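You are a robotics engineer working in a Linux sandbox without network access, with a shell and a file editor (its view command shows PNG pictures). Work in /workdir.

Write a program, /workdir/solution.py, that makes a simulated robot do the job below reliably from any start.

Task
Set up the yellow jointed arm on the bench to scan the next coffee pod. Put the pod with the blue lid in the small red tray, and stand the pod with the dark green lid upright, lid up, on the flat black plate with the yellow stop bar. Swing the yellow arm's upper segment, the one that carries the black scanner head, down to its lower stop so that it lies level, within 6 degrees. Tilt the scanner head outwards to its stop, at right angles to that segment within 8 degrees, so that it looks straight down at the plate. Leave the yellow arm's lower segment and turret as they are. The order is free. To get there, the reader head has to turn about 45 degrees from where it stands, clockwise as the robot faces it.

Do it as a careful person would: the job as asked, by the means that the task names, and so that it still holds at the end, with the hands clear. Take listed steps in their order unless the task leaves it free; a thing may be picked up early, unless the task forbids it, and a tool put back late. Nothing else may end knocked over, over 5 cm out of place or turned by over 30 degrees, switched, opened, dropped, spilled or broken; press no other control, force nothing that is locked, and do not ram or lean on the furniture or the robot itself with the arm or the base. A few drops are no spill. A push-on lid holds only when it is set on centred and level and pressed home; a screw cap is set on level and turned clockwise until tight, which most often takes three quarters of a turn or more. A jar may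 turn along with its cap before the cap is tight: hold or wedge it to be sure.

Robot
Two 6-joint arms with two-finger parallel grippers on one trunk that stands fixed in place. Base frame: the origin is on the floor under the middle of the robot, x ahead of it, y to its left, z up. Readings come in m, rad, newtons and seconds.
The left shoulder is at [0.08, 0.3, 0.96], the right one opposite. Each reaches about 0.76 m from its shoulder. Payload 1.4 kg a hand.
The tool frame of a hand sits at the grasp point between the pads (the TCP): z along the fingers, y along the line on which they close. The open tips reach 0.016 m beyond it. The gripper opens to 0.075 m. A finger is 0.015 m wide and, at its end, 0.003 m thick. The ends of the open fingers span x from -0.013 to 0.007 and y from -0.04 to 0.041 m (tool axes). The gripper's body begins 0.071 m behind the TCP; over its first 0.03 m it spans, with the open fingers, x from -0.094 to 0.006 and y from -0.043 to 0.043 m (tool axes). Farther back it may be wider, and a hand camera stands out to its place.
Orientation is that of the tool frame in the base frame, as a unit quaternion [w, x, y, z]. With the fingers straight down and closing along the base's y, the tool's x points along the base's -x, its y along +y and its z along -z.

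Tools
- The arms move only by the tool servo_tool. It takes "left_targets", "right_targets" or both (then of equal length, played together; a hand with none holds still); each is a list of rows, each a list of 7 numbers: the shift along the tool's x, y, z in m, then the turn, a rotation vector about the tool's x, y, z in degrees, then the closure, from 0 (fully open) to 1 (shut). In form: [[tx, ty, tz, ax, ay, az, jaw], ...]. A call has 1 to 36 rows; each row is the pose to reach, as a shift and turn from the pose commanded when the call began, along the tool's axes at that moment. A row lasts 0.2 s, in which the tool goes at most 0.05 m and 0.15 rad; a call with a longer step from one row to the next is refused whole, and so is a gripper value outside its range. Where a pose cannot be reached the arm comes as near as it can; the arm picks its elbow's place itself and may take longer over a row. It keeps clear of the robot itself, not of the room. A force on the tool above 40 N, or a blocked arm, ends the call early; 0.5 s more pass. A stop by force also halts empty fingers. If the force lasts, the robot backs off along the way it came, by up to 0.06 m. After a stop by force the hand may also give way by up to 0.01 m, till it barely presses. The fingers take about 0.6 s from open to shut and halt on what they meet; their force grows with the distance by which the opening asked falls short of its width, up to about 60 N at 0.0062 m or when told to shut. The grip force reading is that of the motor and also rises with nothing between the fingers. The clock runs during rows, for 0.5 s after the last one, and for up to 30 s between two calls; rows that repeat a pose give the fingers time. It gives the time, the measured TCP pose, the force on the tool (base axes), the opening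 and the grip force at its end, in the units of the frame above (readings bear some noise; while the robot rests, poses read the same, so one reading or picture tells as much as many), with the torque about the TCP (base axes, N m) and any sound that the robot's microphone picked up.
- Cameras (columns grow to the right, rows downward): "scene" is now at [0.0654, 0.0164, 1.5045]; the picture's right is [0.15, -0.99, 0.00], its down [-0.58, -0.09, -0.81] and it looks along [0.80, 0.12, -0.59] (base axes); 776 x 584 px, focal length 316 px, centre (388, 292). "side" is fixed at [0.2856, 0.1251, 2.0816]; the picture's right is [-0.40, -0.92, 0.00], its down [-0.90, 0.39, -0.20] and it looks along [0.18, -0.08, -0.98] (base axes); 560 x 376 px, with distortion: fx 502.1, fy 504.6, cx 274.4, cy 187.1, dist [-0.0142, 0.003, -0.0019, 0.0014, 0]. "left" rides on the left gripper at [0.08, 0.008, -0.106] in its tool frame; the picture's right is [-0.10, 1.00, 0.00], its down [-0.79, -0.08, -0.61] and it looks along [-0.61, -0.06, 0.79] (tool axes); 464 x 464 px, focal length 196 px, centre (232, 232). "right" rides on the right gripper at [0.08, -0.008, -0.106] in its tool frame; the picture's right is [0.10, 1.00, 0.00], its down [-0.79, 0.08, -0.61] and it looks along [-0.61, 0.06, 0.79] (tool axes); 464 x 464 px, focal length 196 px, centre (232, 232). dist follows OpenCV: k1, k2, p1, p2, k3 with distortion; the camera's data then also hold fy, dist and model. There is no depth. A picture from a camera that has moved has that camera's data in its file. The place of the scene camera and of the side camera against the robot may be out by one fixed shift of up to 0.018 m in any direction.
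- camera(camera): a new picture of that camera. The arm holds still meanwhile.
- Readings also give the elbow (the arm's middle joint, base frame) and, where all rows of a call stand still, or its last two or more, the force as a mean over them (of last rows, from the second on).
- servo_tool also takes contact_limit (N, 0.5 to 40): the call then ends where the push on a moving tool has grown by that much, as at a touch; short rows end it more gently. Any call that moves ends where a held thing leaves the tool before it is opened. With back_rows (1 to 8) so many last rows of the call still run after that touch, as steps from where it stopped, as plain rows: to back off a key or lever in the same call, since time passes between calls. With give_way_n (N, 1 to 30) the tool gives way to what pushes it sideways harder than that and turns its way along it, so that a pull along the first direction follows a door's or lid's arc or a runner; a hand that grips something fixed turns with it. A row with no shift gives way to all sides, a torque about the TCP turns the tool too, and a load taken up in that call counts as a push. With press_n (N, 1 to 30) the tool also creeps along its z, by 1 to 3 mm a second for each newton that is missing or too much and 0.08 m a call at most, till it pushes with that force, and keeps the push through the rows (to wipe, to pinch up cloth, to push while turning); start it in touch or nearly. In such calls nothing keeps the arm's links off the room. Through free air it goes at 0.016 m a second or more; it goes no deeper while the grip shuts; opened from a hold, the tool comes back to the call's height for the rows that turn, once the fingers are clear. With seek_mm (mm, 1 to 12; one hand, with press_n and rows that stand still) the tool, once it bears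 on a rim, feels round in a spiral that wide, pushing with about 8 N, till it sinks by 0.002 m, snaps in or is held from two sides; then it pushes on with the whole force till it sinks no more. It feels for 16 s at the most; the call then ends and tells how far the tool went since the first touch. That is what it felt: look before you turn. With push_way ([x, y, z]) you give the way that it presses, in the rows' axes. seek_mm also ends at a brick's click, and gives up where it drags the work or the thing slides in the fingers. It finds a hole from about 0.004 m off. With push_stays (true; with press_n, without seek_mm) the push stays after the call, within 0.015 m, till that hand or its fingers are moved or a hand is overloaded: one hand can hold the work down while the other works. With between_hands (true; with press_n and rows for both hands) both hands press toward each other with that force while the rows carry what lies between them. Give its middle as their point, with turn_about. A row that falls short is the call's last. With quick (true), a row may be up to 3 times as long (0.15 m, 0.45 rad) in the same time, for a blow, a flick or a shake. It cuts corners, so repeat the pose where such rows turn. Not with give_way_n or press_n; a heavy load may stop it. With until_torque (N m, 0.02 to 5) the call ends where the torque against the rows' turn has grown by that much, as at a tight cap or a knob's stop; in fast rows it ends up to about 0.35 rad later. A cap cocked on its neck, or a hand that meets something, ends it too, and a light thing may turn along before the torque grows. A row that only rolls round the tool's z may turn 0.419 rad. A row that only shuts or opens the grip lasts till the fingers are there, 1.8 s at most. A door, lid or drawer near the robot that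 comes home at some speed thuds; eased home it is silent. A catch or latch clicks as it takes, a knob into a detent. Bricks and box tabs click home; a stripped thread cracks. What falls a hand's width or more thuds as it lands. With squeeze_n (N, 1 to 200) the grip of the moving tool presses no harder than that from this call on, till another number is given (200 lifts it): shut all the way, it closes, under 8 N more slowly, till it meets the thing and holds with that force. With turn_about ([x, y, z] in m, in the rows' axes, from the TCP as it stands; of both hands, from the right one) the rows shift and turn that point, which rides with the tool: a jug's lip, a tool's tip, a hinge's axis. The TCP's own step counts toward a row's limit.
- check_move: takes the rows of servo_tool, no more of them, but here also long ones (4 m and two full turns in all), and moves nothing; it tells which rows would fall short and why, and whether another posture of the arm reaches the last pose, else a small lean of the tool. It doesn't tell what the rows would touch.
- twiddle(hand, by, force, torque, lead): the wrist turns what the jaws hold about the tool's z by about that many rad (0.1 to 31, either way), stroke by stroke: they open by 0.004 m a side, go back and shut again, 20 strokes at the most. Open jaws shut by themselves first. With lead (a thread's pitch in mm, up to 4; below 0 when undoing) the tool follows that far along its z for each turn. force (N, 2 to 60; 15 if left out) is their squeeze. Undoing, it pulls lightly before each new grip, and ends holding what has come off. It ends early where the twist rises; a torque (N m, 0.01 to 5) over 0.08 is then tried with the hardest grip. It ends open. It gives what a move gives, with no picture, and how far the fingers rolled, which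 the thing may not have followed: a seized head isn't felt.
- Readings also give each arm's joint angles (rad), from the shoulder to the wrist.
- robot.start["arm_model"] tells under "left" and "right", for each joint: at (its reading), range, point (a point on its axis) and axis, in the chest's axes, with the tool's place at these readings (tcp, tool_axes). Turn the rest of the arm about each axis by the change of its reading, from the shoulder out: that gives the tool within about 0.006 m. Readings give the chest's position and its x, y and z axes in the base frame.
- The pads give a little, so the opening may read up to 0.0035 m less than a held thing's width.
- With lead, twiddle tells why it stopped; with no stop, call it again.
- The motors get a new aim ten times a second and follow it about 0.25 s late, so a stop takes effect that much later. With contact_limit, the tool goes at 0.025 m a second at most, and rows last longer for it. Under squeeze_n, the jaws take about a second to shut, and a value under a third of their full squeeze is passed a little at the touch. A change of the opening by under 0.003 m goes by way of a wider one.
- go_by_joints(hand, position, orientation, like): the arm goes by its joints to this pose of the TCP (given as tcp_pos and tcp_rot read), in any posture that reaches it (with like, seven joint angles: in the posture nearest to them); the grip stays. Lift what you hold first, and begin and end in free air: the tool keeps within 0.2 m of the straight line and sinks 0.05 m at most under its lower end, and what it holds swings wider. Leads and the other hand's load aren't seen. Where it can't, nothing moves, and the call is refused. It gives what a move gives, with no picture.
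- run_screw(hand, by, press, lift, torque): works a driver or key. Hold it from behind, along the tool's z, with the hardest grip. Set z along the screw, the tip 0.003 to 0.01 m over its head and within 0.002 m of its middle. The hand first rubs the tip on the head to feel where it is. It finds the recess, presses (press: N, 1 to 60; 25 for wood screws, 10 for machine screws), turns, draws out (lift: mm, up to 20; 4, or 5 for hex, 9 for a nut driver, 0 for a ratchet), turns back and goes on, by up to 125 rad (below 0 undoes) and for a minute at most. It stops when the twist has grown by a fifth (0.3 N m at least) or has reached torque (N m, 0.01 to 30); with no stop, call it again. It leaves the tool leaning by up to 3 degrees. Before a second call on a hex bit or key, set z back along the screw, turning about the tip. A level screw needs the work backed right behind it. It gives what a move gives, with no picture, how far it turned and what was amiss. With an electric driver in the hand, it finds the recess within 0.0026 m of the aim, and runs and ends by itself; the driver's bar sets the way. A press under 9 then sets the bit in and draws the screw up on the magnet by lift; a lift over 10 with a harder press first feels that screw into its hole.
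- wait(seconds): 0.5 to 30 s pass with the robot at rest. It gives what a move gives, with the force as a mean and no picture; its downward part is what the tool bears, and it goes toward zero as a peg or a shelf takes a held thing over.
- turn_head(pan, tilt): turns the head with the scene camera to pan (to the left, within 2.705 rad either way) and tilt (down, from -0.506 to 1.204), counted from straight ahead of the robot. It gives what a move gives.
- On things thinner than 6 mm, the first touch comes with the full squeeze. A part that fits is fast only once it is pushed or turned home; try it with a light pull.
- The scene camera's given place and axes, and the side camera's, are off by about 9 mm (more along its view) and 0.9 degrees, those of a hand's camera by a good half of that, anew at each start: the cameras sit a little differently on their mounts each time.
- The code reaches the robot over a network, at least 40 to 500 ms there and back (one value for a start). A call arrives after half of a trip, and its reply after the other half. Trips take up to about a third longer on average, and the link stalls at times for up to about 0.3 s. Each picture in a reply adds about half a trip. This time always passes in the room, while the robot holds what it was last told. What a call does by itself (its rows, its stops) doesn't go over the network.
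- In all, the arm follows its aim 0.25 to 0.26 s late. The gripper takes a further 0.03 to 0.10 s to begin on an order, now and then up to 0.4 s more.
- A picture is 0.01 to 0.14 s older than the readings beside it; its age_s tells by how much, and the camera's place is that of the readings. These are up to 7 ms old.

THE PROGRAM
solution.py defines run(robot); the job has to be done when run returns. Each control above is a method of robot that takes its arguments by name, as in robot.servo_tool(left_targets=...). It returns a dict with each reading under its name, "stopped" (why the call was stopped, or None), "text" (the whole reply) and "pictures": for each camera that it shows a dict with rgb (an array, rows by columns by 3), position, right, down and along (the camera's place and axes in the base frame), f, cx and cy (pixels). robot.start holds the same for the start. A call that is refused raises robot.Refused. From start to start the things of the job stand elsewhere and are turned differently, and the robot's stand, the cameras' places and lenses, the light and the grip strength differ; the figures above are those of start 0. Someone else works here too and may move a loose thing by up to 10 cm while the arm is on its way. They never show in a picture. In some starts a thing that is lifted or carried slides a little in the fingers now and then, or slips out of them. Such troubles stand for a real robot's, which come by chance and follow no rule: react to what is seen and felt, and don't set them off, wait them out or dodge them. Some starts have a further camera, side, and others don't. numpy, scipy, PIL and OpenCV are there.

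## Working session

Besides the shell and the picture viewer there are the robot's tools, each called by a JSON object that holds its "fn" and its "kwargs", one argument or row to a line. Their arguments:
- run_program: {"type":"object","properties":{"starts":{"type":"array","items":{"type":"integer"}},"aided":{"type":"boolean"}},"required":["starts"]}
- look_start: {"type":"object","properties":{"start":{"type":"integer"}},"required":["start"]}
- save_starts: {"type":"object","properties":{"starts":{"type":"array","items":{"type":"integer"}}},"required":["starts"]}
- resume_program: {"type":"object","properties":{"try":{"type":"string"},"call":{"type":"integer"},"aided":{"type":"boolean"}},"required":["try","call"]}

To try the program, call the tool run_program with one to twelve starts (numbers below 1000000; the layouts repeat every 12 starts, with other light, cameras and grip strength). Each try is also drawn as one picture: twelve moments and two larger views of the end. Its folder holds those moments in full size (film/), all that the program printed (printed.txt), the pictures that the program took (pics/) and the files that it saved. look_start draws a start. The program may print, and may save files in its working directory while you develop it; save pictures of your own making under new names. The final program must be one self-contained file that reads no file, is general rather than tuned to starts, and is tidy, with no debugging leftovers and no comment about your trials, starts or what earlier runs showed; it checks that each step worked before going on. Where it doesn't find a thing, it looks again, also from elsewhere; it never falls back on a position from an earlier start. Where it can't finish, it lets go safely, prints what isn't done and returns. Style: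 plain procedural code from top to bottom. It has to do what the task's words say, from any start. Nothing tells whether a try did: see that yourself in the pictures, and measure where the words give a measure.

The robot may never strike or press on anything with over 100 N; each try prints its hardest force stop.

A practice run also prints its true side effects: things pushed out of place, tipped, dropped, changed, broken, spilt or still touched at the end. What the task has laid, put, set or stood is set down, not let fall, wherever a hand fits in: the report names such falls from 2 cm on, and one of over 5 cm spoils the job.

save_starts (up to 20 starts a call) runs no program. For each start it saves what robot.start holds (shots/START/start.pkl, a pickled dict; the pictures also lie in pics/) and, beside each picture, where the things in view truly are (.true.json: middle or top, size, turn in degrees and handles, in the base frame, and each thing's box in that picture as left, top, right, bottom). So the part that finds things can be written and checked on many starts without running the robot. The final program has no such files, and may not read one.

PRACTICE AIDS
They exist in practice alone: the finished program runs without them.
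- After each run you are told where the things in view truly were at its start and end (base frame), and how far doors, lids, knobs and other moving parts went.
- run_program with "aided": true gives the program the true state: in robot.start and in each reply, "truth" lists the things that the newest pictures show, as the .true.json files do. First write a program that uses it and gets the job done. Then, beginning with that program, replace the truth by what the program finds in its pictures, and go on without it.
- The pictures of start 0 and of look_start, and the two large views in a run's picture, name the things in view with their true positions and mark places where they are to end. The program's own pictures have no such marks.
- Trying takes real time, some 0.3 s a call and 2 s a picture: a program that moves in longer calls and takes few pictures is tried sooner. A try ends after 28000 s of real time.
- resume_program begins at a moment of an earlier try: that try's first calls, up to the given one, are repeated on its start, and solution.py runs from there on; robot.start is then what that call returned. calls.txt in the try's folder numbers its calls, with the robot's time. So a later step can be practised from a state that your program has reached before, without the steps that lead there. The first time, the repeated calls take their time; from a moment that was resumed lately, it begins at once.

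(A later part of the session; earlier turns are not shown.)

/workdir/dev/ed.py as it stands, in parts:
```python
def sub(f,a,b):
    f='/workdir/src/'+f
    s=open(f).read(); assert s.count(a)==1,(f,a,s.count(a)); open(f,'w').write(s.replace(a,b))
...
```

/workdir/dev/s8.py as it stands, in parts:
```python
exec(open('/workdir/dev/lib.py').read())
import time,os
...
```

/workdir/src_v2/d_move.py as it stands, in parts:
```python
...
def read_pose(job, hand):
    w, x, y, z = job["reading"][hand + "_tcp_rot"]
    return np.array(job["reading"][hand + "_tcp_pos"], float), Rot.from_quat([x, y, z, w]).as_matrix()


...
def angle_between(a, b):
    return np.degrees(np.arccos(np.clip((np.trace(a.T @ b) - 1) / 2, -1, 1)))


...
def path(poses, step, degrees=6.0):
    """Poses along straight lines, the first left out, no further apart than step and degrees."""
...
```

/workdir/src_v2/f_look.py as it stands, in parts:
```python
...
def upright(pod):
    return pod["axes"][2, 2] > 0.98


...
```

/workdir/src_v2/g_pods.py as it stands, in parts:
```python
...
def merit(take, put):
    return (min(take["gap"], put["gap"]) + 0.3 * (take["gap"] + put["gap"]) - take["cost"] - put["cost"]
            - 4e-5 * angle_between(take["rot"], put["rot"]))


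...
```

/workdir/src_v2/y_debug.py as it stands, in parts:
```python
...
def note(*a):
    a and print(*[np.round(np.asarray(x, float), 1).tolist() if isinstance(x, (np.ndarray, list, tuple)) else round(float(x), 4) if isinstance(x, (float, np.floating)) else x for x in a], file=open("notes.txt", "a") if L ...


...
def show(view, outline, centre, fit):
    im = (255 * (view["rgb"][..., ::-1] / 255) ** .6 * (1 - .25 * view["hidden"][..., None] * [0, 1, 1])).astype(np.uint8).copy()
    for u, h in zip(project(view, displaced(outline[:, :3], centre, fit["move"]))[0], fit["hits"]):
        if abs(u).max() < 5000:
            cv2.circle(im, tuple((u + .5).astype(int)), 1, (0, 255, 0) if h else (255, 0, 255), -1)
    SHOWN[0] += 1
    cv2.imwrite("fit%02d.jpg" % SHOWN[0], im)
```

```bash
cd /workdir && cat src/d_move.py src/e_room.py
```

```text
# ---- Moving. A hand's readings are off by its joints' offsets, by a shift of the cell and by a drifting rest;
# the hand camera's pictures narrow these down.

ERROR_SPREAD = np.r_[np.radians([1.0, 1.0, 1.0, 2.5, 2.5, 4.0]), [0.012] * 3, [0.003] * 3, np.radians([1.0] * 3)]
DRIFT = np.r_[[0.0] * 9, [0.008] * 3, np.radians([2.0] * 3)]


def read_pose(job, hand):
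    w, x, y, z = job["reading"][hand + "_tcp_rot"]
    return np.array(job["reading"][hand + "_tcp_pos"], float), Rot.from_quat([x, y, z, w]).as_matrix()


def error_map(job, hand, pos, rot):
    """Takes the error state to the shift and turn of the hand in the cell, at this reading."""
    axes = job["cell"][1]
    places, joint_axes = map(np.array, zip(*arm_posture(hand, pos, rot)[2]))
    joints = np.c_[np.cross(joint_axes, pos - places) @ axes, joint_axes @ axes].T
    return np.c_[joints, np.eye(6)[:, :3], np.eye(6)]


def hand_pose(job, hand):
    """Where the hand truly is in the cell, as well as is known."""
    (pos, rot), (origin, axes) = read_pose(job, hand), job["cell"]
    error = error_map(job, hand, pos, rot) @ job["error"][hand]["mean"]
    return axes.T @ (pos - origin) + error[:3], spin(error[3:]) @ axes.T @ rot


def as_read(job, hand, pos, rot):
    """The reading that belongs to a true pose in the cell."""
    origin, axes = job["cell"]
    read = origin + axes @ pos, axes @ rot
    for _ in range(2):
        error = error_map(job, hand, *read) @ job["error"][hand]["mean"]
        read = origin + axes @ (pos - error[:3]), axes @ spin(-error[3:]) @ rot
    return read


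def angle_between(a, b):
    return np.degrees(np.arccos(np.clip((np.trace(a.T @ b) - 1) / 2, -1, 1)))


def blend(a, b, share):
    return a[0] + share * (b[0] - a[0]), a[1] @ spin(share * cv2.Rodrigues(a[1].T @ b[1])[0])


def path(poses, step, degrees=6.0):
    """Poses along straight lines, the first left out, no further apart than step and degrees."""
    out = []
    for a, b in zip(poses, poses[1:]):
        count = int(np.ceil(max(np.linalg.norm(b[0] - a[0]) / step, angle_between(a[1], b[1]) / degrees, 1)))
        out += [blend(a, b, k / count) for k in range(1, count + 1)]
    return out


def play(job, hand, poses, **options):
    """Command poses in the base frame, one a row, as far as the arm reaches. True if it came to the last."""
    robot, key = job["robot"], hand + "_targets"
    for first in range(0, len(poses), 36):
        pos, rot = job["command"][hand]
        part = poses[first:first + 36]
        rows = [[*map(float, rot.T @ (p - pos)), *map(float, Rot.from_matrix(rot.T @ r).as_rotvec(degrees=True)), job["jaw"][hand]]
                for p, r in part]
        try:
            short = np.abs(rows)[:, :6].max() > 1e-6 and re.search(r"short: row (\d+)", robot.check_move(**{key: rows})["text"])
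            count = int(short.group(1)) - 1 if short else len(rows)
            note(*(["SHORT", short.string[:200]] if short else []))
            if count == 0:
                return False
            job["reading"] = robot.servo_tool(**{key: rows[:count]}, **options)
        except robot.Refused as refusal:
            print("A move was refused:", refusal)
            return False
        stopped = job["reading"]["stopped"] or "out of reach" in job["reading"]["text"]
        job["command"][hand] = read_pose(job, hand) if stopped else part[count - 1]
        note("play", hand, count, job["reading"][hand + "_ft_force"], job["reading"][hand + "_grip_width"], *(["STOP", stopped] if stopped else []))
        if short or stopped:
            return False
    return True


def move(job, hand, waypoints, step=0.03, **options):
    """Take the hand through poses in the cell along straight lines."""
    poses = path([job["command"][hand]] + [as_read(job, hand, *pose) for pose in waypoints], step)
    return play(job, hand, poses + poses[-1:], **options)


def settle(job, hand, pose, within=0.002, most=0.025):
    """Lead the command past a pose, by so much at the most, until the soft joints have brought the hand there."""
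    goal = as_read(job, hand, *pose)
    for _ in range(8):
        (pos, rot), (led_pos, led_rot) = read_pose(job, hand), job["command"][hand]
        if np.linalg.norm(goal[0] - pos) < within or np.linalg.norm(led_pos - goal[0]) > 0.99 * most:
            break
        lead = led_pos - goal[0] + 0.9 * (goal[0] - pos)
        led = goal[0] + unit(lead) * min(np.linalg.norm(lead), most), blend((pos, rot), goal, 0.7)[1] @ rot.T @ led_rot
        poses = path([(led_pos, led_rot), led], 0.01)
        if not play(job, hand, poses + poses[-1:]):
            break
    note("settle", _, 1000 * (read_pose(job, hand)[0] - goal[0]), "lead", 1000 * (job["command"][hand][0] - goal[0]))
    return np.linalg.norm(goal[0] - read_pose(job, hand)[0]) < within + 0.005


def opening(job, hand):
    return float(job["reading"][hand + "_grip_width"])


def set_jaw(job, hand, width, **options):
    job["jaw"][hand] = float(np.clip(1 - width / OPEN, 0, 1))
    return play(job, hand, [job["command"][hand]] * 4, **options)


# ---- Room to move in.

def block(centre, half, axes=np.eye(3), rounded=False):
    """An obstacle: a box, or a cylinder about the third of its axes."""
    return np.r_[centre, half, np.ravel(axes), rounded]


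def obstacles(job, without=()):
    """The bench, the yellow arm, its neighbours and the loose things, in the cell frame."""
    upper, head, across = turn(X, job["lift"]), turn(X, job["lift"] - job["fold"]), turn(Y, 90)
    wrist = wrist_hub(job["lift"])
    parts = {"bench": [block([0.3, 0.2, BENCH - 0.04], [0.412, 1.0, 0.04])],
             "stop bar": [block([-0.092, PLATE[1], BENCH + 0.008], [0.007, 0.068, 0.008])],
             "foot": [block([0.03, 0, BENCH + 0.004], [0.1, 0.07, 0.005]),
                      block([0.092, 0, BENCH + 0.019], [0.03, 0.064, 0.019]),
                      block([0.091, -0.04, BENCH + 0.04], [0.016, 0.016, 0.008], rounded=True),
                      block([0, 0, BENCH + 0.035], [0.054, 0.054, 0.035], rounded=True),
                      block([0, 0, BENCH + 0.08], [0.045, 0.045, 0.015], rounded=True)],
             "lower": [block(SHOULDER_HUB - 0.012 * X, [0.032, 0.032, 0.05], across, True),
                       block(SHOULDER_HUB + 0.13 * LOWER, [0.023, 0.13, 0.024], turn(X, 80)),
                       block(ELBOW_HUB - 0.014 * X, [0.032, 0.032, 0.046], across, True)],
             "upper": [block(ELBOW_HUB + upper @ [0, 0.135, 0], [0.019, 0.135, 0.019], upper)],
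             "head": [block(wrist + head @ [-0.017, 0, -0.03], [0.039, 0.022, 0.044], head)],
             "leak tester": [block([0.025, 0.58, BENCH + 0.035], [0.12, 0.085, 0.035]),
                             block([0.0, 0.58, BENCH + 0.1], [0.065, 0.065, 0.047], rounded=True)],
             "case": [block([0.11, -0.37, BENCH + 0.145], [0.2, 0.16, 0.145])]}
    for colour, pod in job["pods"].items():
        parts[colour] = [block(pod["centre"], [POD_RADIUS, POD_RADIUS, POD_HEIGHT / 2], pod["axes"], True)]
    if job["tray"]:
        centre, axes = job["tray"]
        parts["tray"] = [block(centre + s * (TRAY_HALF[k] - 0.003) * axes[:, k] + 0.027 * Z, [*np.where(np.arange(2) == k, 0.003, TRAY_HALF), 0.027], axes)
                         for k in (0, 1) for s in (1, -1)]
    return np.array([b for name, blocks in parts.items() if name not in without for b in blocks])


def gaps(spheres, blocks):
    """The gap between each sphere and the nearest obstacle."""
    local = np.abs((spheres[None, :, :3] - blocks[:, None, :3]) @ blocks[:, 6:15].reshape(-1, 3, 3))
    rounded = blocks[:, 15] > 0
    local[rounded, :, 0] = np.hypot(local[rounded, :, 0], local[rounded, :, 1])
    local[rounded, :, 1] = 0.0
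    over = local - blocks[:, None, 3:6]
    return (np.linalg.norm(np.maximum(over, 0), axis=-1) + np.minimum(over.max(-1), 0)).min(0) - spheres[:, 3]


def hand_spheres(width):
    finger = np.c_[FINGER + [0, width / 2, 0], np.full(len(FINGER), 0.002)]
    return np.r_[finger, finger * [1, -1, 1, 1], BODY]


def room(job, hand, pose, shape, blocks):
    """The least gap (m) round the hand, of this shape, and its arm; below zero too where the arm can't reach."""
    (pos, rot), (origin, axes) = pose, job["cell"]
    arm, spare, _ = arm_posture(hand, *as_read(job, hand, pos, rot))
    if spare < 0.002:
        return spare - 0.05
    arm[:, :3] = (arm[:, :3] - origin) @ axes
    return min(gaps(np.r_[np.c_[pos + shape[:, :3] @ rot.T, shape[:, 3]], arm], blocks).min(), 3 * spare)


def go(job, hand, goal, margin=0.03, load=None, step=0.03):
    """Take the hand to a pose by a way that keeps the margin, as far as both ends allow."""
    if np.linalg.norm(job["command"][hand][0] - read_pose(job, hand)[0]) > 0.03:
        note("RESYNC")
        job["command"][hand] = read_pose(job, hand)
    start, blocks = hand_pose(job, hand), obstacles(job)
    shape = hand_spheres(opening(job, hand)) if load is None else np.r_[hand_spheres(opening(job, hand)), load]
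    ends = [(pose[0], room(job, hand, pose, shape, blocks) - 0.002) for pose in (start, goal)]
    rng, best, least = np.random.default_rng(0), None, np.inf
    for k in range(150):
        scatter = 0.02 + 0.15 * k / 150
        way = [blend(start, goal, share) for share in (rng.uniform(0, 0.4), rng.uniform(0.6, 1))] if k else []
        way = [(pos + scatter * (0.5 * rng.normal(size=3) + [-0.4, 0, 0.4]), rot) for pos, rot in way] + [goal]
        lack = 0.0
        for pose in path([start] + way, 0.025, 10):
            need = min(margin, *(gap + 0.15 * np.linalg.norm(pose[0] - pos) for pos, gap in ends))
            lack = max(lack, need - room(job, hand, pose, shape, blocks))
            if lack >= least:
                break
        if lack < least:
            best, least = way, lack
        if least <= 0:
            break
    note("go", hand, goal[0] * 1000, "tries", k, "lack", least * 1000, "ends", [round(e[1] * 1000) for e in ends])
    return least < 0.6 * margin and move(job, hand, best, step)


def other(hand):
    return "right" if hand == "left" else "left"


def rest_pose(job, hand):
    origin, axes = job["cell"]
    return axes.T @ ([0.26, 0.33 * SIDE[hand], 0.99] - origin), axes.T @ aim(0, 15)


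def park(job, hand):
    pose = rest_pose(job, hand)
    return np.linalg.norm(hand_pose(job, hand)[0] - pose[0]) < 0.04 or go(job, hand, pose)
```

```bash
cd /workdir && cat src/f_look.py
```

```text
# ---- Looking.

GAZES = (0.0, 0.8), (0.2, 0.7), (-0.2, 0.9)


def picture(job, camera):
    return make_view(job["robot"].camera(camera=camera)["pictures"][camera])


def in_cell(view, cell):
    origin, axes = cell
    return dict(view, pos=axes.T @ (view["pos"] - origin), axes=axes.T @ view["axes"])


def find_cell(view):
    """The cell's origin and axes in the base frame, from a scene picture, or None."""
    guess = np.array([0.52, -0.2, 0.0])
    near = in_cell(view, (guess, np.eye(3)))
    moves = grid(np.arange(-0.18, 0.2, 0.015), np.arange(-0.25, 0.26, 0.015), [0], [0], [0], np.radians(np.arange(-24, 25, 6)))
    scores = edge_scores(near, base_outline(near["pos"])[::2], PLATE / 2, moves, 4.0)
    fits = []
    for move in moves[np.argsort(-scores)[:40:4]]:
        axes = spin(move[3:])
        cell = guess + move[:3] + PLATE / 2 - axes @ PLATE / 2, axes
        seen = in_cell(view, cell)
        fits.append((match(seen, base_outline(seen["pos"]), PLATE / 2, np.diag([0.012, 0.012, 0.012, 0.01, 0.01, 0.04]), 300, (2.5, 1.5)), cell))
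    fit, (origin, axes) = max(fits, key=lambda pair: pair[0]["merit"])
    note("cell", fit["hits"].sum(), fit["seen"].sum())
    if fit["hits"].mean() < 0.6:
        return None
    yaw = spin(fit["move"][3:] * Z)
    return origin + axes @ (fit["move"][:3] + PLATE / 2 - yaw @ PLATE / 2) * [1, 1, 0], axes @ yaw


def hide_hands(job, view):
    """Mask what the robot's own arms cover in a scene view."""
    origin, axes = job["cell"]
    corners = grid([-1, 1], [-1, 1], [-1, 1])
    for hand in SIDE:
        pos, rot = hand_pose(job, hand)
        hide(view, pos + hand_spheres(opening(job, hand))[:, :3] @ rot.T)
        for sphere in arm_posture(hand, *read_pose(job, hand))[0]:
            hide(view, (sphere[:3] - origin) @ axes + 0.7 * sphere[3] * corners)


def scene_view(job):
    """A new scene picture, tied to the cell; None if the cell isn't made out in it."""
    view = in_cell(picture(job, "scene"), job["cell"])
    hide_hands(job, view)
    fit = match(view, base_outline(view["pos"]), view["pos"], np.diag([0.012] * 3 + [0.015] * 3), 1500, noise=1.0)
    note("scene", fit["hits"].sum(), fit["seen"].sum(), fit["move"][:3] * 1000)
    return corrected(view, view["pos"], fit["move"]) if fit["hits"].sum() > max(50, 0.6 * fit["seen"].sum()) else None


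def hand_view(job, hand, load=None):
    """A new picture of a hand's camera, tied to the cell; where that works ("tied"), it also narrows down the hand's error."""
    view = in_cell(picture(job, hand), read_pose(job, hand))
    view["pos"] = view["pos"] + [-0.001, 0, 0.011]
    if hand not in job["mount"] and opening(job, hand) > OPEN - 0.002:
        fit = match(view, finger_outline(SIDE[hand]), view["pos"], np.diag([0.005, 0.005, 0.006] + [0.007] * 3), 1500)
        note("fingers", fit["hits"].sum(), fit["move"][:3] * 1000)
        if fit["hits"].mean() > 0.65:
            job["mount"][hand] = view["pos"].copy(), fit["move"]
    view = corrected(view, *job["mount"].get(hand, (Z, np.zeros(6))))
    half = opening(job, hand) / 2
    for s in (1, -1):
        hide(view, np.r_[FINGER + [0.004, half + 0.002, 0.004], FINGER * [1, 0, 1] + [-0.004, half - 0.002, 0.004]] * [1, s, 1])
    hide(view, grid([0.01, -0.094], [-0.062, 0.062], [-0.057, -0.13]))
    if load is not None:
        hide(view, (load[:, None, :3] + 1.1 * load[:, None, 3:] * np.r_[np.eye(3), -np.eye(3), unit(grid([-1, 1], [-1, 1], [-1, 1]))]).reshape(-1, 3))
    (pos, rot), error = hand_pose(job, hand), job["error"][hand]
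    view = dict(view, pos=pos + rot @ view["pos"], axes=rot @ view["axes"])
    travel = np.linalg.norm(pos - error["at"][0]) / 0.3 + angle_between(rot, error["at"][1]) / 90
    cov = error["cov"] + np.diag(DRIFT ** 2) * min(travel + 0.02, 1.0)
    onto = error_map(job, hand, *read_pose(job, hand))
    prior = onto @ cov @ onto.T
    outline = np.concatenate([base_outline(view["pos"]), upper_outline(job["lift"], view["pos"]), head_outline(job["lift"], job["fold"], view["pos"])]
                             + [lid_outline(pod["centre"] + POD_HEIGHT / 2 * Z) for pod in job["pods"].values() if upright(pod)]
                             + ([tray_outline(job["tray"], view["pos"])] if job["tray"] else []))
    fit = match(view, outline, pos, np.linalg.cholesky(prior), 3000)
    note("hand", hand, fit["hits"].sum(), fit["seen"].sum(), fit["move"][:3] * 1000, np.degrees(fit["move"][3:]), "sd", np.sqrt(np.diag(fit["cov"])[:3]) * 1000)
    show(view, outline, pos, fit)
    if hand not in job["mount"] or fit["hits"].sum() < max(25, 0.5 * fit["seen"].sum()):
        return dict(view, tied=False)
    gain = cov @ onto.T @ np.linalg.inv(prior)
    change = -np.r_[spin(-fit["move"][3:]) @ fit["move"][:3], fit["move"][3:]]
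    error.update(mean=error["mean"] + gain @ change, cov=cov - gain @ (prior - fit["cov"]) @ gain.T, at=(pos, rot))
    return dict(corrected(view, pos, fit["move"]), tied=True)


def best_angle(view, outline_at, angles):
    """The angle at which an outline lies best on the picture's edges, and the share of it that does."""
    still = np.zeros((1, 6))
    scores = np.array([edge_scores(view, outline_at(a), Z, still, 0.8)[0] for a in angles])
    weight = np.maximum(scores - 0.85 * scores.max(), 0) * (np.abs(angles - angles[np.argmax(scores)]) < 8)
    return float(angles @ weight / max(weight.sum(), 1e-9)), scores.max()


def measure_arm(job, view):
    """Read the upper segment's lift and the head's fold, in degrees, off a view. True if both show."""
    lift, sure = best_angle(view, lambda a: upper_outline(a, view["pos"]), np.arange(-6, 66, 0.5))
    fold, sure_too = best_angle(view, lambda a: head_outline(lift, a, view["pos"]), np.arange(-40, 56, 1.0))
    note("arm", round(lift, 1), round(sure, 2), round(fold, 1), round(sure_too, 2))
    if sure > 0.35:
        job["lift"] = lift
    if sure > 0.35 and sure_too > 0.2:
        job["fold"] = fold + 1.0
    return sure > 0.35 and sure_too > 0.2


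def red_parts(view):
    r, g, b = np.moveaxis(cv2.GaussianBlur(view["rgb"], (0, 0), 1), 2, 0)
    return (r > 1.7 * g + 8) & (g < 1.35 * b + 8) & (view["hidden"] < 0.5)


def find_tray(view):
    """The red tray's middle on the bench and its axes, or None."""
    points = on_level(view, np.argwhere(red_parts(view))[:, ::-1], BENCH + 0.03)
    points = points[np.linalg.norm(points - PLATE, axis=1) < 0.4]
    if len(points) < 200:
        return None
    centre = np.median(points, 0) * [1, 1, 0] + BENCH * Z
    fits = []
    for yaw in range(-90, 90, 30):
        tray = centre, turn(Z, yaw)
        fits.append((match(view, tray_outline(tray, view["pos"]), centre, np.diag([0.02, 0.02, 0, 0, 0, 0.25])[:, [0, 1, 5]], 240), tray))
    fit, tray = max(fits, key=lambda pair: pair[0]["merit"])
    tray = centre + fit["move"][:3], spin(fit["move"][3:]) @ tray[1]
    fit = refine(view, tray_outline(tray, view["pos"]), tray[0], np.zeros(3), np.diag([0.01, 0.01, 0, 0, 0, 0.1])[:, [0, 1, 5]])
    note("tray", fit["hits"].sum(), fit["seen"].sum())
    return (tray[0] + fit["move"][:3], spin(fit["move"][3:]) @ tray[1]) if fit["hits"].sum() > max(17, 0.5 * fit["seen"].sum()) else None


def in_tray(job, point, inset=0.0):
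    centre, axes = job["tray"]
    return bool((np.abs((point - centre) @ axes)[:2] < TRAY_HALF - inset).all())


def on_plate(point, inset=0.0):
    return bool((np.abs(point - PLATE)[:2] < PLATE_HALF - inset).all())


def upright(pod):
    return pod["axes"][2, 2] > 0.98


def floor_under(job, point):
    return TRAY_FLOOR if job["tray"] and in_tray(job, point) else PLATE[2] if on_plate(point, -0.01) else BENCH


def lying_axes(heading):
    """The axes of a pod on its side, with its lid toward this heading."""
    return turn(Z, heading) @ turn(Y, 82)


def resting(job, point, axes):
    """A pod that rests on what lies under this point."""
    return {"centre": np.r_[point[:2], floor_under(job, point) + POD_HEIGHT / 2], "axes": axes}


def fits_there(job, points):
    """Whether the fixtures leave room for a pod at each of these places."""
    spheres = np.c_[points[:, :2], np.tile([BENCH + 0.03, 0.012], (len(points), 1))]
    return gaps(spheres, obstacles(job, ["bench", "tray", "blue", "green"])) > 0


def lid_colour(view, top):
    """Blue or green, by how the lid's colour leans from its white rim's."""
    disc = grid(np.linspace(-0.9, 0.9, 13), np.linspace(-0.9, 0.9, 13), [0])
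    disc = top + LID_RADIUS * disc[np.linalg.norm(disc, axis=1) < 0.9]
    rim = arc(top, X, Y, 0.0236, range(0, 360, 15))[:, :3]
    lid, white = (np.log(sample(view["rgb"], project(view, points)).mean(0) + 5) for points in (disc, rim))
    note("tint", round((lid[2] - lid[1]) - (white[2] - white[1]), 2))
    return "blue" if lid[2] - lid[1] > white[2] - white[1] + 0.07 else "green"


def find_standing_pods(job, view, around, reach):
    """Pods that stand lid up within reach (along x and y) of a place, by colour."""
    level = np.array([around[0], around[1], BENCH + POD_HEIGHT + 0.002])
    step = np.linalg.norm(level - view["pos"]) / view["f"]
    moves = grid(np.arange(-reach[0], reach[0], step), np.arange(-reach[1], reach[1], step), [0], [0], [0], [0])
    moves = moves[fits_there(job, level + moves[:, :3])]
    scores, lids = edge_scores(view, lid_outline(level), level, moves, 0.8), []
    for _ in range(15):
        k = np.argmax(scores)
        score, top = scores[k], level + moves[k, :3]
        scores[np.linalg.norm(moves - moves[k], axis=1) < 0.015] = 0
        top = on_level(view, project(view, top[None]), floor_under(job, top) + POD_HEIGHT)[0]
        fit = refine(view, lid_outline(top), top, np.zeros(3), np.diag([0.008, 0.008, 0.0015, 0, 0, 0])[:, :3], (2, 2, 1.5), 1.0)
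        if fit["hits"].mean() + 0.3 * score > 1.07:
            lids.append((fit["hits"].mean() + 0.3 * score, top + fit["move"][:3]))
            note("lid", lids[-1][1] * 1000, round(score, 2), fit["hits"].sum())
    return {lid_colour(view, top): {"centre": top - POD_HEIGHT / 2 * Z, "axes": np.eye(3)} for _, top in sorted(lids, key=lambda lid: lid[0])}


def fit_pod(view, pod, least):
    """The pod with its whole outline settled on the picture's edges, or None if less than this share lies on them."""
    spread = np.diag([0.003, 0.003, 0.001, 0, 0, 0.0 if upright(pod) else 0.15])
    for _ in range(2):
        fit = refine(view, pod_outline(pod, view["pos"]), pod["centre"], np.zeros(6), spread, (3, 2, 1.5), 1.0)
        pod = {"centre": pod["centre"] + fit["move"][:3], "axes": spin(fit["move"][3:]) @ pod["axes"]}
    seen = max(fit["seen"].mean(), 0.7)
    strength = edge_scores(view, pod_outline(pod, view["pos"]), Z, np.zeros((1, 6)), 0.8)[0]
    note("whole", pod["centre"] * 1000, round(np.degrees(np.arctan2(*pod["axes"][1::-1, 2]))), round(fit["hits"].mean() / seen, 2), round(strength / seen, 2))
    return pod if fit["hits"].mean() > least * seen and strength > 0.67 * least * seen else None


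def find_lying_pod(job, view, colour, around, reach):
    """The pod if it lies on its side within reach (along x and y) of a place, else None."""
    moves, guesses = grid(np.arange(-0.04, 0.04, 0.004), np.arange(-0.04, 0.04, 0.004), [0], [0], [0], [0]), []
    blur = 0.8 if np.linalg.norm(around - view["pos"]) > 0.5 else 2.5
    for dx, dy, heading in grid(*(np.arange(0.04 - half, half, 0.08) for half in reach), range(0, 360, 20)):
        pod = resting(job, around + [dx, dy, 0], lying_axes(heading))
        scores = edge_scores(view, pod_outline(pod, view["pos"]), Z, moves, blur) * fits_there(job, pod["centre"] + moves[:, :3])
        pod = resting(job, pod["centre"] + moves[np.argmax(scores), :3], pod["axes"])
        far = {name: np.linalg.norm(pod["centre"] - place) for name, place in job["last seen"].items()}
        if all(far[name] > (0.03 if name in job["pods"] else far[colour]) for name in far if name != colour):
            guesses.append((scores.max(), pod))
    fits = (fit_pod(view, pod, 0.86) for _, pod in sorted(guesses, key=lambda guess: -guess[0])[:10])
    pod = next(filter(None, fits), None)
    note("lying", colour, *([pod["centre"] * 1000, round(np.degrees(np.arctan2(*pod["axes"][1::-1, 2])))] if pod else ["none"]))
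    return pod


def take_in(job, view):
    """Add what the view shows of the loose things that are still missing. True if none is missing now."""
    bench = np.array([0.08, 0.25, BENCH]), (0.2, 0.36)
    job["tray"] = job["tray"] or find_tray(view)
    job["pods"] = {**find_standing_pods(job, view, *bench), **job["pods"]}
    for colour in sorted(("blue", "green"), key=lambda name: name not in job["pods"]):
        pod = job["pods"].get(colour) or colour in job["last seen"] and find_lying_pod(job, view, colour, *bench)
        if pod:
            job["pods"][colour], job["last seen"][colour] = pod, pod["centre"]
    return bool(job["tray"]) and len(job["pods"]) == 2


def get_bearings(job, hand):
    """Before a hand's first job: show its camera the plate and the foot, from well clear of both."""
    if hand in job["mount"] and job["error"][hand]["mean"].any():
        return True
    set_jaw(job, hand, OPEN)
    y, heading, tilt = (0.3, -20, 35) if hand == "left" else (0.17, 10, 40)
    for dx, dz, swing in ((0, 0, 0), (-0.02, 0.03, -15), (0.02, 0.02, 15)):
        pose = np.array([-0.14 + dx, y, BENCH + 0.18 + dz]), aim(heading + swing, tilt)
        if go(job, hand, pose, 0.05) and hand_view(job, hand)["tied"]:
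            return True
    return False


def search_by_hand(job):
    """Look over the bench with the hands' cameras for what the head's camera has missed."""
    for hand, x, y, heading, tilt in (("left", -0.05, 0.43, 0, 15), ("left", -0.09, 0.3, -25, 25), ("right", -0.07, 0.15, 0, 20)):
        pose = np.array([x, y, BENCH + 0.16]), aim(heading, tilt)
        park(job, other(hand))
        set_jaw(job, hand, OPEN)
        if get_bearings(job, hand) and room(job, hand, pose, hand_spheres(OPEN), obstacles(job)) > 0.02 and go(job, hand, pose):
            view = hand_view(job, hand)
            if view["tied"] and take_in(job, view):
                break
    for hand in SIDE:
        park(job, hand)


def survey(job):
    """Park both hands and take in the whole cell anew. True if the cell was made out."""
    for hand in SIDE:
        park(job, hand)
    job.update({"pods": {}, "tray": None, "arm seen": False})
    made_out = complete = False
    for gaze in GAZES:
        if gaze != job["gaze"]:
            job["reading"], job["gaze"] = job["robot"].turn_head(pan=gaze[0], tilt=gaze[1]), gaze
        view = scene_view(job)
        if view:
            made_out, complete = True, take_in(job, view)
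            job["arm seen"] = job["arm seen"] or measure_arm(job, view)
        if complete and job["arm seen"]:
            break
    if job["arm seen"] and not complete:
        search_by_hand(job)
    return made_out
```

```bash
cd /workdir && cat src/g_pods.py
```

```text
# ---- The pods. A hold is the hand's axes in the pod's frame and the pod's middle in the tool frame;
# it leaves the hand's heading about the pod's axis free.

SQUEEZE, CARRY_GAP, AJAR = 15.0, 0.022, 0.061


def holds_on(pod):
    """A pod is pinched across its flange; a lying one nearer the finger tips, or else from lid to foot."""
    if upright(pod):
        return [(aim(0, tilt), [-0.0045, 0, -0.0065] - POD_HEIGHT / 2 * aim(0, tilt)[2]) for tilt in range(15, 56, 5)]
    tilts = [*range(45, 76, 5), *range(80, 141, 10), *range(-140, -39, 10)]
    return ([(aim(0, tilt), [-0.004, 0, 0.003] - POD_HEIGHT / 2 * aim(0, tilt)[2]) for tilt in tilts]
            + [(aim(0, 90, roll), np.array([-0.004, 0, 0.006])) for roll in (90, -90)])


def holding_pose(pod, hold, heading, rise=0.0):
    rot = pod["axes"] @ turn(Z, heading) @ hold[0]
    return pod["centre"] + rise * Z - rot @ hold[1], rot


def hover(pose, rise=0.05):
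    return pose[0] + rise * (Z - 0.4 * unit(pose[1][:, 2] * [1, 1, 0])), pose[1]


def carry_level(job, point):
    """The height of a carried pod's middle above this place."""
    return (TRAY_RIM if in_tray(job, point) else PLATE[2]) + CARRY_GAP + POD_HEIGHT / 2


def ways_to_hold(job, hand, colour, pod, hold, width):
    """Each heading at which a hand has room to come to a pod, hold it and lift it: merit, heading and the hand's axes."""
    blocks, shape, ways = obstacles(job, [colour]), hand_spheres(width), []
    rise = carry_level(job, job["tray"][0] if colour == "blue" else pod["centre"]) - pod["centre"][2] + 0.005
    for heading in range(-180, 180, 10):
        pos, rot = holding_pose(pod, hold, heading)
        gap = 0.017 if rot[2, 2] < -0.2 and abs(rot[2, 1]) < 0.55 else 0.0
        for pose, spare in (((pos, rot), 0.0), (hover((pos, rot)), 0.002), ((pos + rise * Z, rot), 0.002)):
            if gap > 0.003:
                gap = min(gap, room(job, hand, pose, shape, blocks) - spare)
        if gap > 0.003:
            cost = 4e-5 * angle_between(rot, aim(-30 * SIDE[hand], 35)) + 5e-5 * abs(np.degrees(np.arccos(-rot[2, 2])) - 35)
            ways.append({"gap": gap, "cost": cost, "heading": heading, "rot": rot, "pod": pod})
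    return ways


def goals(job, colour, lying):
    """Each free place for the pod, with its cost. A lying pod that can't be stood up there at once is stood on the plate,
    or laid there in a way from which it can be stood up."""
    spots, second_best = [(PLATE, 0.0), (PLATE + [-0.02, -0.015, 0], 0.001), (PLATE + [-0.02, 0.015, 0], 0.001)], []
    for heading, cost in ((210, 0.06), (180, 0.06), (150, 0.062), (240, 0.07), (270, 0.08), (300, 0.09), (60, 0.09)):
        second_best.append((resting(job, spots[1][0], lying_axes(heading)), cost))
    if colour == "blue":
        centre, axes = job["tray"]
        second_best.append((resting(job, spots[1][0], np.eye(3)), 0.03))
        if not in_tray(job, job["last seen"][colour]):
            second_best += [(resting(job, centre, lying_axes(heading)), 0.1) for heading in range(0, 360, 30)]
        spots = [(centre + along * axes[:, 0], 0.045 * abs(along)) for along in (0, -0.025, 0.025, -0.042, 0.042)]
    pods = [(resting(job, spot, np.eye(3)), cost) for spot, cost in spots] + (second_best if lying else [])
    blocks = obstacles(job, [colour, "bench"])
    return [(pod, cost) for pod, cost in pods if gaps(np.r_[pod["centre"] + 0.008 * Z, POD_RADIUS][None], blocks)[0] > 0.008]


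def ways_to_put(job, hand, colour, hold, lying):
    return [dict(way, cost=way["cost"] + cost) for pod, cost in goals(job, colour, lying) for way in ways_to_hold(job, hand, colour, pod, hold, AJAR)]


def merit(take, put):
    return (min(take["gap"], put["gap"]) + 0.3 * (take["gap"] + put["gap"]) - take["cost"] - put["cost"]
            - 4e-5 * angle_between(take["rot"], put["rot"]))


def plan_transfer(job, colour):
    """The hand, the hold and the way to take the pod that leave the most room there and at the goal; or None."""
    pod, best, plan = job["pods"][colour], -np.inf, None
    for hand in SIDE:
        for hold in holds_on(pod):
            takes = ways_to_hold(job, hand, colour, pod, hold, OPEN if upright(pod) else AJAR)
            puts = ways_to_put(job, hand, colour, hold, not upright(pod)) if takes else []
            for take in takes if puts else []:
                shunned = sum((colour, hand) == tried[:2] and angle_between(take["rot"], tried[2]) < 20 for tried in job["failed"])
                score = max(merit(take, put) for put in puts) - 0.003 * shunned + 0.002 * (hand in job["mount"])
                if score > best:
                    best, plan = score, (hand, hold, take)
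                    put = max(puts, key=lambda put: merit(take, put))
                    told = hand, round(np.degrees(np.arctan2(hold[0][0, 2], -hold[0][2, 2]))), "axial" if abs(hold[0][2, 1]) > .5 else "", take["heading"], put["heading"], round(take["gap"] * 1000), round(put["gap"] * 1000), upright(put["pod"])
    note("plan", colour, *(told if plan else ["none"]))
    return plan


def look_at_pod(job, hand, colour):
    """Place the pod anew from the hand's camera, or forget its place if it isn't near. True if it is as it was thought to be."""
    view, before, pod = hand_view(job, hand), job["pods"][colour], None
    if view["tied"]:
        pod = fit_pod(view, before, 0.7)
        if upright(before):
            pod = find_standing_pods(job, view, before["centre"], (0.03, 0.03)).get(colour, pod)
        elif pod is None:
            pod = find_lying_pod(job, view, colour, before["centre"], (0.04, 0.04))
    if pod is None:
        note("NOT SEEN", view["tied"])
        del job["pods"][colour]
        return False
    job["pods"][colour] = pod
    return np.linalg.norm(pod["centre"] - before["centre"]) < 0.01 and angle_between(pod["axes"], before["axes"]) < 12


def holding(job, hand):
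    return 0.03 < opening(job, hand) < 0.056


def withdraw(job, hand, width, rise=0.05):
    """Open the fingers to this width, lift them clear and open them fully."""
    set_jaw(job, hand, width, squeeze_n=200)
    move(job, hand, [hover(hand_pose(job, hand), rise)], 0.012)
    set_jaw(job, hand, OPEN)


def take_pod(job, hand, colour, hold, heading):
    """Come down to the pod, looking on the way, and grip it. The hold as it came out, or None."""
    def grip(rise=0.0):
        return holding_pose(job["pods"][colour], hold, heading, rise)

    far, width = hover(grip(), 0.09), OPEN if upright(job["pods"][colour]) else AJAR
    if abs(opening(job, hand) - width) > 0.005:
        set_jaw(job, hand, width)
    if room(job, hand, far, hand_spheres(width), obstacles(job)) > 0.02 and not (go(job, hand, far) and look_at_pod(job, hand, colour)):
        return None
    if not (go(job, hand, hover(grip())) and look_at_pod(job, hand, colour)):
        return None
    if (move(job, hand, [grip(0.03)], 0.012) and settle(job, hand, grip(0.03), 0.005) and look_at_pod(job, hand, colour)
            and move(job, hand, [grip()], 0.008) and settle(job, hand, grip())):
        set_jaw(job, hand, 0.0, squeeze_n=SQUEEZE)
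        if holding(job, hand):
            pos, rot = hand_pose(job, hand)
            return hold[0], rot.T @ (job["pods"][colour]["centre"] - pos)
    withdraw(job, hand, width)
    return None


def held_middle(job, hand, hold):
    pos, rot = hand_pose(job, hand)
    return pos + rot @ hold[1]


def carry(job, hand, hold, way):
    """Lift the held pod and bring it over its place. True if it got there, still held."""
    (pos, rot), middle, goal = hand_pose(job, hand), held_middle(job, hand, hold), way["pod"]["centre"]
    lifted = pos + max(carry_level(job, middle) - middle[2], carry_level(job, goal) - middle[2], 0) * Z, rot
    if move(job, hand, [lifted], 0.012):
        settle(job, hand, lifted, 0.006)
    above = holding_pose(way["pod"], hold, way["heading"], carry_level(job, goal) - goal[2])
    return holding(job, hand) and go(job, hand, above, 0.016, np.r_[hold[1], POD_RADIUS][None], 0.02) and holding(job, hand)


def set_down(job, hand, hold, pod, heading):
    """Lower the held pod onto its place. True if it rests there, still held."""
    above, down = (holding_pose(pod, hold, heading, rise) for rise in (carry_level(job, pod["centre"]) - pod["centre"][2], -0.001))
    if move(job, hand, [above], 0.012) and move(job, hand, [down], 0.008):
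        settle(job, hand, down)
    miss = hand_pose(job, hand)[0] - down[0]
    note("down", miss * 1000)
    return holding(job, hand) and miss[2] < 0.016 and np.linalg.norm(miss[:2]) < 0.015


def tray_is_there(job, view):
    """Place the tray anew from a hand's view. True if it has stayed; where its edges don't show, its red must."""
    (centre, axes), tray = job["tray"], view["tied"] and find_tray(view)
    if tray:
        job["tray"] = tray
        note("tray shift", (tray[0] - centre) * 1000)
        return np.linalg.norm(tray[0] - centre) < 0.01 and abs(tray[1][:, 0] @ axes[:, 0]) > 0.99
    mouth = grid(np.linspace(-0.85, 0.85, 11), np.linspace(-0.8, 0.8, 7), [1]) * [*TRAY_HALF, TRAY_RIM - BENCH]
    uv = project(view, centre + mouth @ axes.T)
    red = sample(red_parts(view).astype(np.float32), uv)[in_sight(view, uv)]
    note("tray shift red", red.sum(), len(red))
    return red.sum() > 0.85 * max(len(red), 20)


def put_pod(job, hand, colour, hold, lying):
    """Carry the held pod to its goal and set it down there. The pod as it rests, or None."""
    tried = []
    while len(tried) < 3 and holding(job, hand):
        now, tray = {"gap": 1.0, "cost": 0.0, "rot": hand_pose(job, hand)[1]}, job["tray"]
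        way = max(ways_to_put(job, hand, colour, hold, lying), default=None,
                  key=lambda put: merit(now, put) - 0.003 * sum(angle_between(put["rot"], rot) < 15 for rot in tried))
        if way is None:
            break
        tried.append(way["rot"])
        if carry(job, hand, hold, way):
            view = hand_view(job, hand, np.r_[hold[1], POD_RADIUS][None])
            if not in_tray(job, way["pod"]["centre"]) or tray_is_there(job, view):
                pod = dict(way["pod"], centre=way["pod"]["centre"] + job["tray"][0] - tray[0])
                if set_down(job, hand, hold, pod, way["heading"]):
                    return pod
    return None


def put_back(job, hand, hold, take):
    """Set the held pod down where it was taken, or failing that where it is. The pod as it rests."""
    pod = take["pod"]
    if not carry(job, hand, hold, take):
        pod = resting(job, held_middle(job, hand, hold), hand_pose(job, hand)[1] @ take["rot"].T @ pod["axes"])
    if holding(job, hand):
        set_down(job, hand, hold, pod, take["heading"])
    return pod


def pod_in_place(job, colour):
    pod = job["pods"].get(colour)
    if pod is None or not upright(pod):
        return False
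    return on_plate(pod["centre"], 0.028) if colour == "green" else bool(job["tray"]) and in_tray(job, pod["centre"], 0.015)


def move_pod(job, colour):
    """One go at bringing a pod to its goal; it is planned anew while the hand sees the pod but can't take it.
    False if there is no way to try."""
    for attempt in range(3):
        plan = colour in job["pods"] and plan_transfer(job, colour)
        if plan and plan[0] not in job["mount"]:
            park(job, other(plan[0]))
            plan = get_bearings(job, plan[0]) and plan_transfer(job, colour)
        if not plan:
            return attempt > 0
        hand, hold, take = plan
        park(job, other(hand))
        hold = get_bearings(job, hand) and take_pod(job, hand, colour, hold, take["heading"])
        if hold:
            break
        job["failed"].append((colour, hand, take["rot"]))
    else:
        return True
    take["pod"] = job["pods"].pop(colour)
    pod = put_pod(job, hand, colour, hold, not upright(take["pod"]))
    if pod is None and holding(job, hand):
        job["failed"].append((colour, hand, take["rot"]))
        pod = put_back(job, hand, hold, take)
    job["last seen"][colour] = held_middle(job, hand, hold)
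    if holding(job, hand):
        job["pods"][colour] = pod
        withdraw(job, hand, AJAR)
    else:
        note("LOST")
        withdraw(job, hand, 0.0, 0.02)
    return True
```

```bash
cd /workdir && cat src/h_arm.py src/x_run.py src/y_debug.py dev/ed.py dev/sum.sh
```

```text
# ---- The yellow arm. Both joints are pushed with shut fingers. The turret turns easily away from the robot,
# so the fingers slant and drift to bear a little the other way, where its stop holds it.

GIVE = 0.0025  # how far the finger tips stay behind their reading when they push the head


def press_stroke(job, heading, tilt, arm):
    """Poses that lay the fingers' straight edge on the upper segment, arm metres from the elbow, and take it down."""
    def touch(share, gap=0.0):
        rot = aim(heading, tilt + share * (80 - tilt))
        along = turn(X, job["lift"] - share * (job["lift"] + 6))
        return ELBOW_HUB + along @ [0.002 - 0.005 * share, arm, 0.019 + gap] - rot @ [0.007, 0, -0.006], rot

    return [touch(0, 0.022)] + [touch(share) for share in np.linspace(0, 1, 7)]


def tilt_stroke(job, heading, tilt):
    """Poses that bring the finger tips in beside the head's lower corner and swing it to right angles, from either side.
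    The tips ride higher on the head as the gap under the upper segment widens."""
    way, upper = np.sign(job["fold"]), turn(X, job["lift"])
    rot = aim(way * heading, tilt)

    def touch(share, aside, rise=0.0):
        fold = (1 - share) * job["fold"]
        corner = turn(X, -fold) @ [-0.001 - 0.004 * np.sqrt(share), -way * 0.0205, -0.074]
        offset = [0, -way * (0.006 + aside), 0.011 + 0.009 * (1 - abs(fold) / 45) ** 2 + rise]
        return wrist_hub(job["lift"]) + upper @ (corner + offset) - rot @ [-0.013, 0, 0.016], rot

    return [touch(0, 0.018, -0.012), touch(0, 0.012)] + [touch(share, -GIVE) for share in np.linspace(0, 1, 7)]


def drawn_back(pose, by=0.08):
    return pose[0] - by * unit(pose[1][:, 2] * [1, 1, 0]), pose[1]


def plan_stroke(job, stroke_at, choices, touched):
    """The hand and the choice, earlier ones preferred, that leave room along the stroke; or None."""
    blocks, shape, best, plan = obstacles(job, touched), hand_spheres(0.0), 0.004, None
    for hand in SIDE:
        for rank, choice in enumerate(choices):
            stroke = stroke_at(job, *choice)
            gap = min(room(job, hand, pose, shape, blocks) for pose in [drawn_back(stroke[0])] + stroke)
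            score = min(gap, 0.03) * (1 - 0.5 * rank / len(choices)) * (1.1 if hand in job["mount"] else 1)
            if score > best:
                best, plan = score, (hand, choice)
    note("stroke", str(plan), best)
    return plan


def line_up(job, stroke_at, choices, touched):
    """Bring a shut hand to face the stroke's start and look there. The hand and its stroke, or None."""
    for _ in range(3):
        plan = plan_stroke(job, stroke_at, choices, touched)
        if not plan:
            return None
        hand, stroke = plan[0], stroke_at(job, *plan[1])
        park(job, other(hand))
        if hand in job["mount"]:
            set_jaw(job, hand, 0.0, squeeze_n=SQUEEZE)
            return (hand, stroke) if go(job, hand, drawn_back(stroke[0]), 0.04) and hand_view(job, hand)["tied"] else None
        get_bearings(job, hand)
    return None


def push(job, hand, stroke, stop_within=0.0):
    """Follow a stroke against friction to its end, or to a stop near its end. The wrist is soft, so the command
    runs ahead of the hand by as much as the hand has lagged."""
    poses = path(stroke, 0.001)
    points = np.array([pos for pos, _ in poses])
    lengths = np.r_[0, np.cumsum(np.linalg.norm(np.diff(points, axis=0), axis=1))]
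    done, stalls = 0.0, 0
    for _ in range(36):
        ahead = done + min(0.012, 0.7 * (lengths[-1] - done) + 0.001)
        goal = as_read(job, hand, *poses[min(np.searchsorted(lengths, ahead), len(poses) - 1)])
        (pos, rot), (led_pos, led_rot) = read_pose(job, hand), job["command"][hand]
        rows = path([(led_pos, led_rot), (goal[0] + led_pos - pos, goal[1] @ rot.T @ led_rot)], 0.006)
        if np.linalg.norm(led_pos - pos) > 0.1 or not play(job, hand, rows):
            return
        misses = np.linalg.norm(points - hand_pose(job, hand)[0], axis=1)
        reached = lengths[np.argmin(misses)]
        note("push", reached * 1000, lengths[-1] * 1000, "off", (hand_pose(job, hand)[0] - points[np.argmin(misses)]) * 1000,
             "lead", (job["command"][hand][0] - read_pose(job, hand)[0]) * 1000, angle_between(job["command"][hand][1], read_pose(job, hand)[1]), angle_between(goal[1], read_pose(job, hand)[1]))
        pressing = np.linalg.norm(job["command"][hand][0] - read_pose(job, hand)[0]) > 0.055
        stalls = stalls + 1 if pressing and lengths[-1] - stop_within < reached < done + 0.002 else 0
        if stalls == 2 or reached > lengths[-1] - 0.002 or misses.min() > 0.02:
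            return
        done = max(done, reached)


def lower_segment(job):
    choices = [(heading, tilt, arm) for arm in (0.18, 0.15, 0.12) for heading, tilt in ((20, 80), (0, 80), (30, 90), (10, 90), (35, 100))]
    lined = line_up(job, press_stroke, choices, ["upper"])
    if not lined:
        return False
    hand, stroke = lined
    if move(job, hand, stroke[:1], 0.015) and settle(job, hand, stroke[0], 0.004):
        push(job, hand, stroke, 0.025)
        job["lift"] = 0.0
    pos, rot = hand_pose(job, hand)
    move(job, hand, [(pos + 0.03 * Z, rot), drawn_back((pos + 0.03 * Z, rot))], 0.015)
    return True


def tilt_head(job):
    choices = [(heading, tilt) for tilt in (116, 112, 105) for heading in (20, 30)]
    lined = line_up(job, tilt_stroke, choices, ["upper", "head"])
    if not lined:
        return False
    (hand, stroke), way = lined, np.sign(job["fold"])
    if (settle(job, hand, drawn_back(stroke[0]), 0.004) and move(job, hand, stroke[:1], 0.012)
            and move(job, hand, stroke[1:2], 0.008) and settle(job, hand, stroke[1], 0.003, 0.015)):
        push(job, hand, stroke[1:])
        job["fold"] = 0.0
    pos, rot = hand_pose(job, hand)
    clear = pos - way * 0.015 * Y - 0.008 * Z, rot
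    move(job, hand, [clear, drawn_back(clear)], 0.012)
    return True


# ---- The job.

def begin(robot):
    """Draw both hands back out of the view and find the cell. The job's state, or None."""
    job = {"robot": robot, "reading": robot.start, "cell": (np.zeros(3), np.eye(3)), "jaw": dict.fromkeys(SIDE, 0.0), "mount": {},
           "pods": {}, "tray": None, "lift": 0.0, "fold": 0.0, "arm seen": False, "gaze": None, "last seen": {}, "failed": []}
    job["command"] = {hand: read_pose(job, hand) for hand in SIDE}
    job["error"] = {hand: {"mean": np.zeros(15), "cov": np.diag(ERROR_SPREAD ** 2), "at": job["command"][hand]} for hand in SIDE}
    for hand in SIDE:
        pos, rot = read_pose(job, hand)
        move(job, hand, [(pos + [-0.05, 0, 0.04], rot), rest_pose(job, hand)])
    for job["gaze"] in GAZES + ((0.0, 0.6),):
        job["reading"] = robot.turn_head(pan=job["gaze"][0], tilt=job["gaze"][1])
        job["cell"] = find_cell(picture(job, "scene"))
        if job["cell"]:
            return job
    return None


STEPS = {"blue": "stand the blue pod in the tray", "green": "stand the green pod on the plate",
         "segment": "lower the upper segment", "head": "tilt the scanner head"}


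def open_steps(job):
    """What the last survey shows to be left."""
    done = {"blue": pod_in_place(job, "blue"), "green": pod_in_place(job, "green"),
            "segment": job["arm seen"] and abs(job["lift"]) < 3, "head": job["arm seen"] and abs(job["fold"]) < 4}
    return [step for step in STEPS if not done[step]]


def run(robot):
    job = begin(robot)
    if job is None:
        print("Not done: the yellow arm and its plate weren't found, so nothing was moved.")
        return
    goes = dict.fromkeys(STEPS, 0)
    while survey(job):
        # The pods come first, while the yellow arm is out of their way; one that fails twice lets the other go ahead.
        steps = [step for step in open_steps(job) if goes[step] < 6]
        pods = [step for step in steps if step in ("blue", "green")]
        if not steps:
            break
        step = min(pods, key=lambda colour: goes[colour] // 2, default=steps[0])
        note("== . .", step)
        if not job["arm seen"]:
            tried = False
        elif pods:
            tried = bool(job["tray"]) and move_pod(job, step)
        else:
            tried = lower_segment(job) if step == "segment" else tilt_head(job)
        goes[step] += 1 if tried else 2
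    left = [STEPS[step] for step in open_steps(job)]
    print("Not done: " + "; ".join(left) + "." if left else "Done.")
    note("goes", str(goes))


LOGGING = True


def note(*a):
    a and print(*[np.round(np.asarray(x, float), 1).tolist() if isinstance(x, (np.ndarray, list, tuple)) else round(float(x), 4) if isinstance(x, (float, np.floating)) else x for x in a], file=open("notes.txt", "a") if LOGGING else None)


SHOWN = [0]


def show(view, outline, centre, fit):
    im = (255 * (view["rgb"][..., ::-1] / 255) ** .6 * (1 - .25 * view["hidden"][..., None] * [0, 1, 1])).astype(np.uint8).copy()
    for u, h in zip(project(view, displaced(outline[:, :3], centre, fit["move"]))[0], fit["hits"]):
        if abs(u).max() < 5000:
            cv2.circle(im, tuple((u + .5).astype(int)), 1, (0, 255, 0) if h else (255, 0, 255), -1)
    SHOWN[0] += 1
    cv2.imwrite("fit%02d.jpg" % SHOWN[0], im)
def sub(f,a,b):
    f='/workdir/src/'+f
    s=open(f).read(); assert s.count(a)==1,(f,a,s.count(a)); open(f,'w').write(s.replace(a,b))
def between(f,a,b,new):
    f='/workdir/src/'+f
    s=open(f).read(); i=s.index(a); j=s.index(b,i) if b else len(s); open(f,'w').write(s[:i]+new+s[j:])
#!/bin/sh
# compact story of a run
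for d in "$@"; do echo "#### $d"; grep -E "^==|^plan|^stroke|^arm|SHORT|STOP|RESYNC|NOT SEEN|LOST|^down|tray shift|FAIL|^lying|^goes" $d/notes.txt | uniq | awk '/^arm/{printf "[%s %s] ",$2,$4; next} /^==/{printf "\n%s: ",$4; next} {gsub(/left hand would fall short: /,""); gsub(/right hand would fall short: /,""); gsub(/\(1 is at the shoulder\)/,""); gsub(/plan (blue|green) /,""); gsub(/\.[0-9],/,""); gsub(/\.[0-9]\]/,"]"); gsub(/tray shift/,"tray"); printf "%s | ", substr($0,1,70)}'; echo; done
```

```bash
cd /workdir && cat > dev/strip.py <<'EOF'
import glob, re, sys
out = []
for f in sorted(glob.glob('/workdir/src/[a-x]_*.py')):
    for line in open(f):
        s = line.strip()
        if s.startswith(('note(', 'show(')) or s.endswith('# dbg'):
            continue
        out.append(line)
open(sys.argv[1], 'w').write(''.join(out))
EOF
python - <<'EOF'
import sys; sys.path.insert(0,'/workdir/dev')
from ed import *
sub('g_pods.py','put = max(puts, key=lambda put: merit(take, put))\n','put = max(puts, key=lambda put: merit(take, put))  # dbg\n')
sub('g_pods.py','upright(put["pod"])\n','upright(put["pod"])  # dbg\n')
sub('h_arm.py','angle_between(goal[1], read_pose(job, hand)[1]))\n','angle_between(goal[1], read_pose(job, hand)[1]))  # dbg\n')
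EOF
python dev/strip.py /tmp/final.py; python -m pyflakes /tmp/final.py; wc -l /tmp/final.py; awk 'length>120' /tmp/final.py | wc -l; awk 'length>130' /tmp/final.py | wc -l; python -c "import black" ; python -c "import yapf"; python -c "import autopep8"; cat runs/016_start120/printed.txt | tail -20; ls runs/016_start120; grep -h STOP runs/016*/notes.txt
```

```text
1223 /tmp/final.py
44
15
Done.
calls.txt
film
film.png
fit01.jpg
fit02.jpg
fit03.jpg
fit04.jpg
fit05.jpg
fit06.jpg
fit07.jpg
fit08.jpg
fit09.jpg
fit10.jpg
fit11.jpg
fit12.jpg
notes.txt
pics
printed.txt
solution.py
play right 2 [-0.9, 0.9, -0.2] 0.0 STOP stopped in row 2 (right hand): the arm was blocked (hand on something outside); the commanded pose is now the measured one
play right 2 [-0.8, 0.3, -0.4] 0.0 STOP stopped in row 2 (right hand): the arm was blocked (hand on something outside); the commanded pose is now the measured one
play right 2 [0.8, 0.0, 0.7] 0.0002 STOP stopped in row 2 (right hand): the arm was blocked (hand on something outside); the commanded pose is now the measured one
python3.13: No module named pyflakes
Traceback (most recent call last):
  File "<string>", line 1, in <module>
    import black
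ModuleNotFoundError: No module named 'black'
Traceback (most recent call last):
  File "<string>", line 1, in <module>
    import yapf
ModuleNotFoundError: No module named 'yapf'
Traceback (most recent call last):
  File "<string>", line 1, in <module>
    import autopep8
ModuleNotFoundError: No module named 'autopep8'
```

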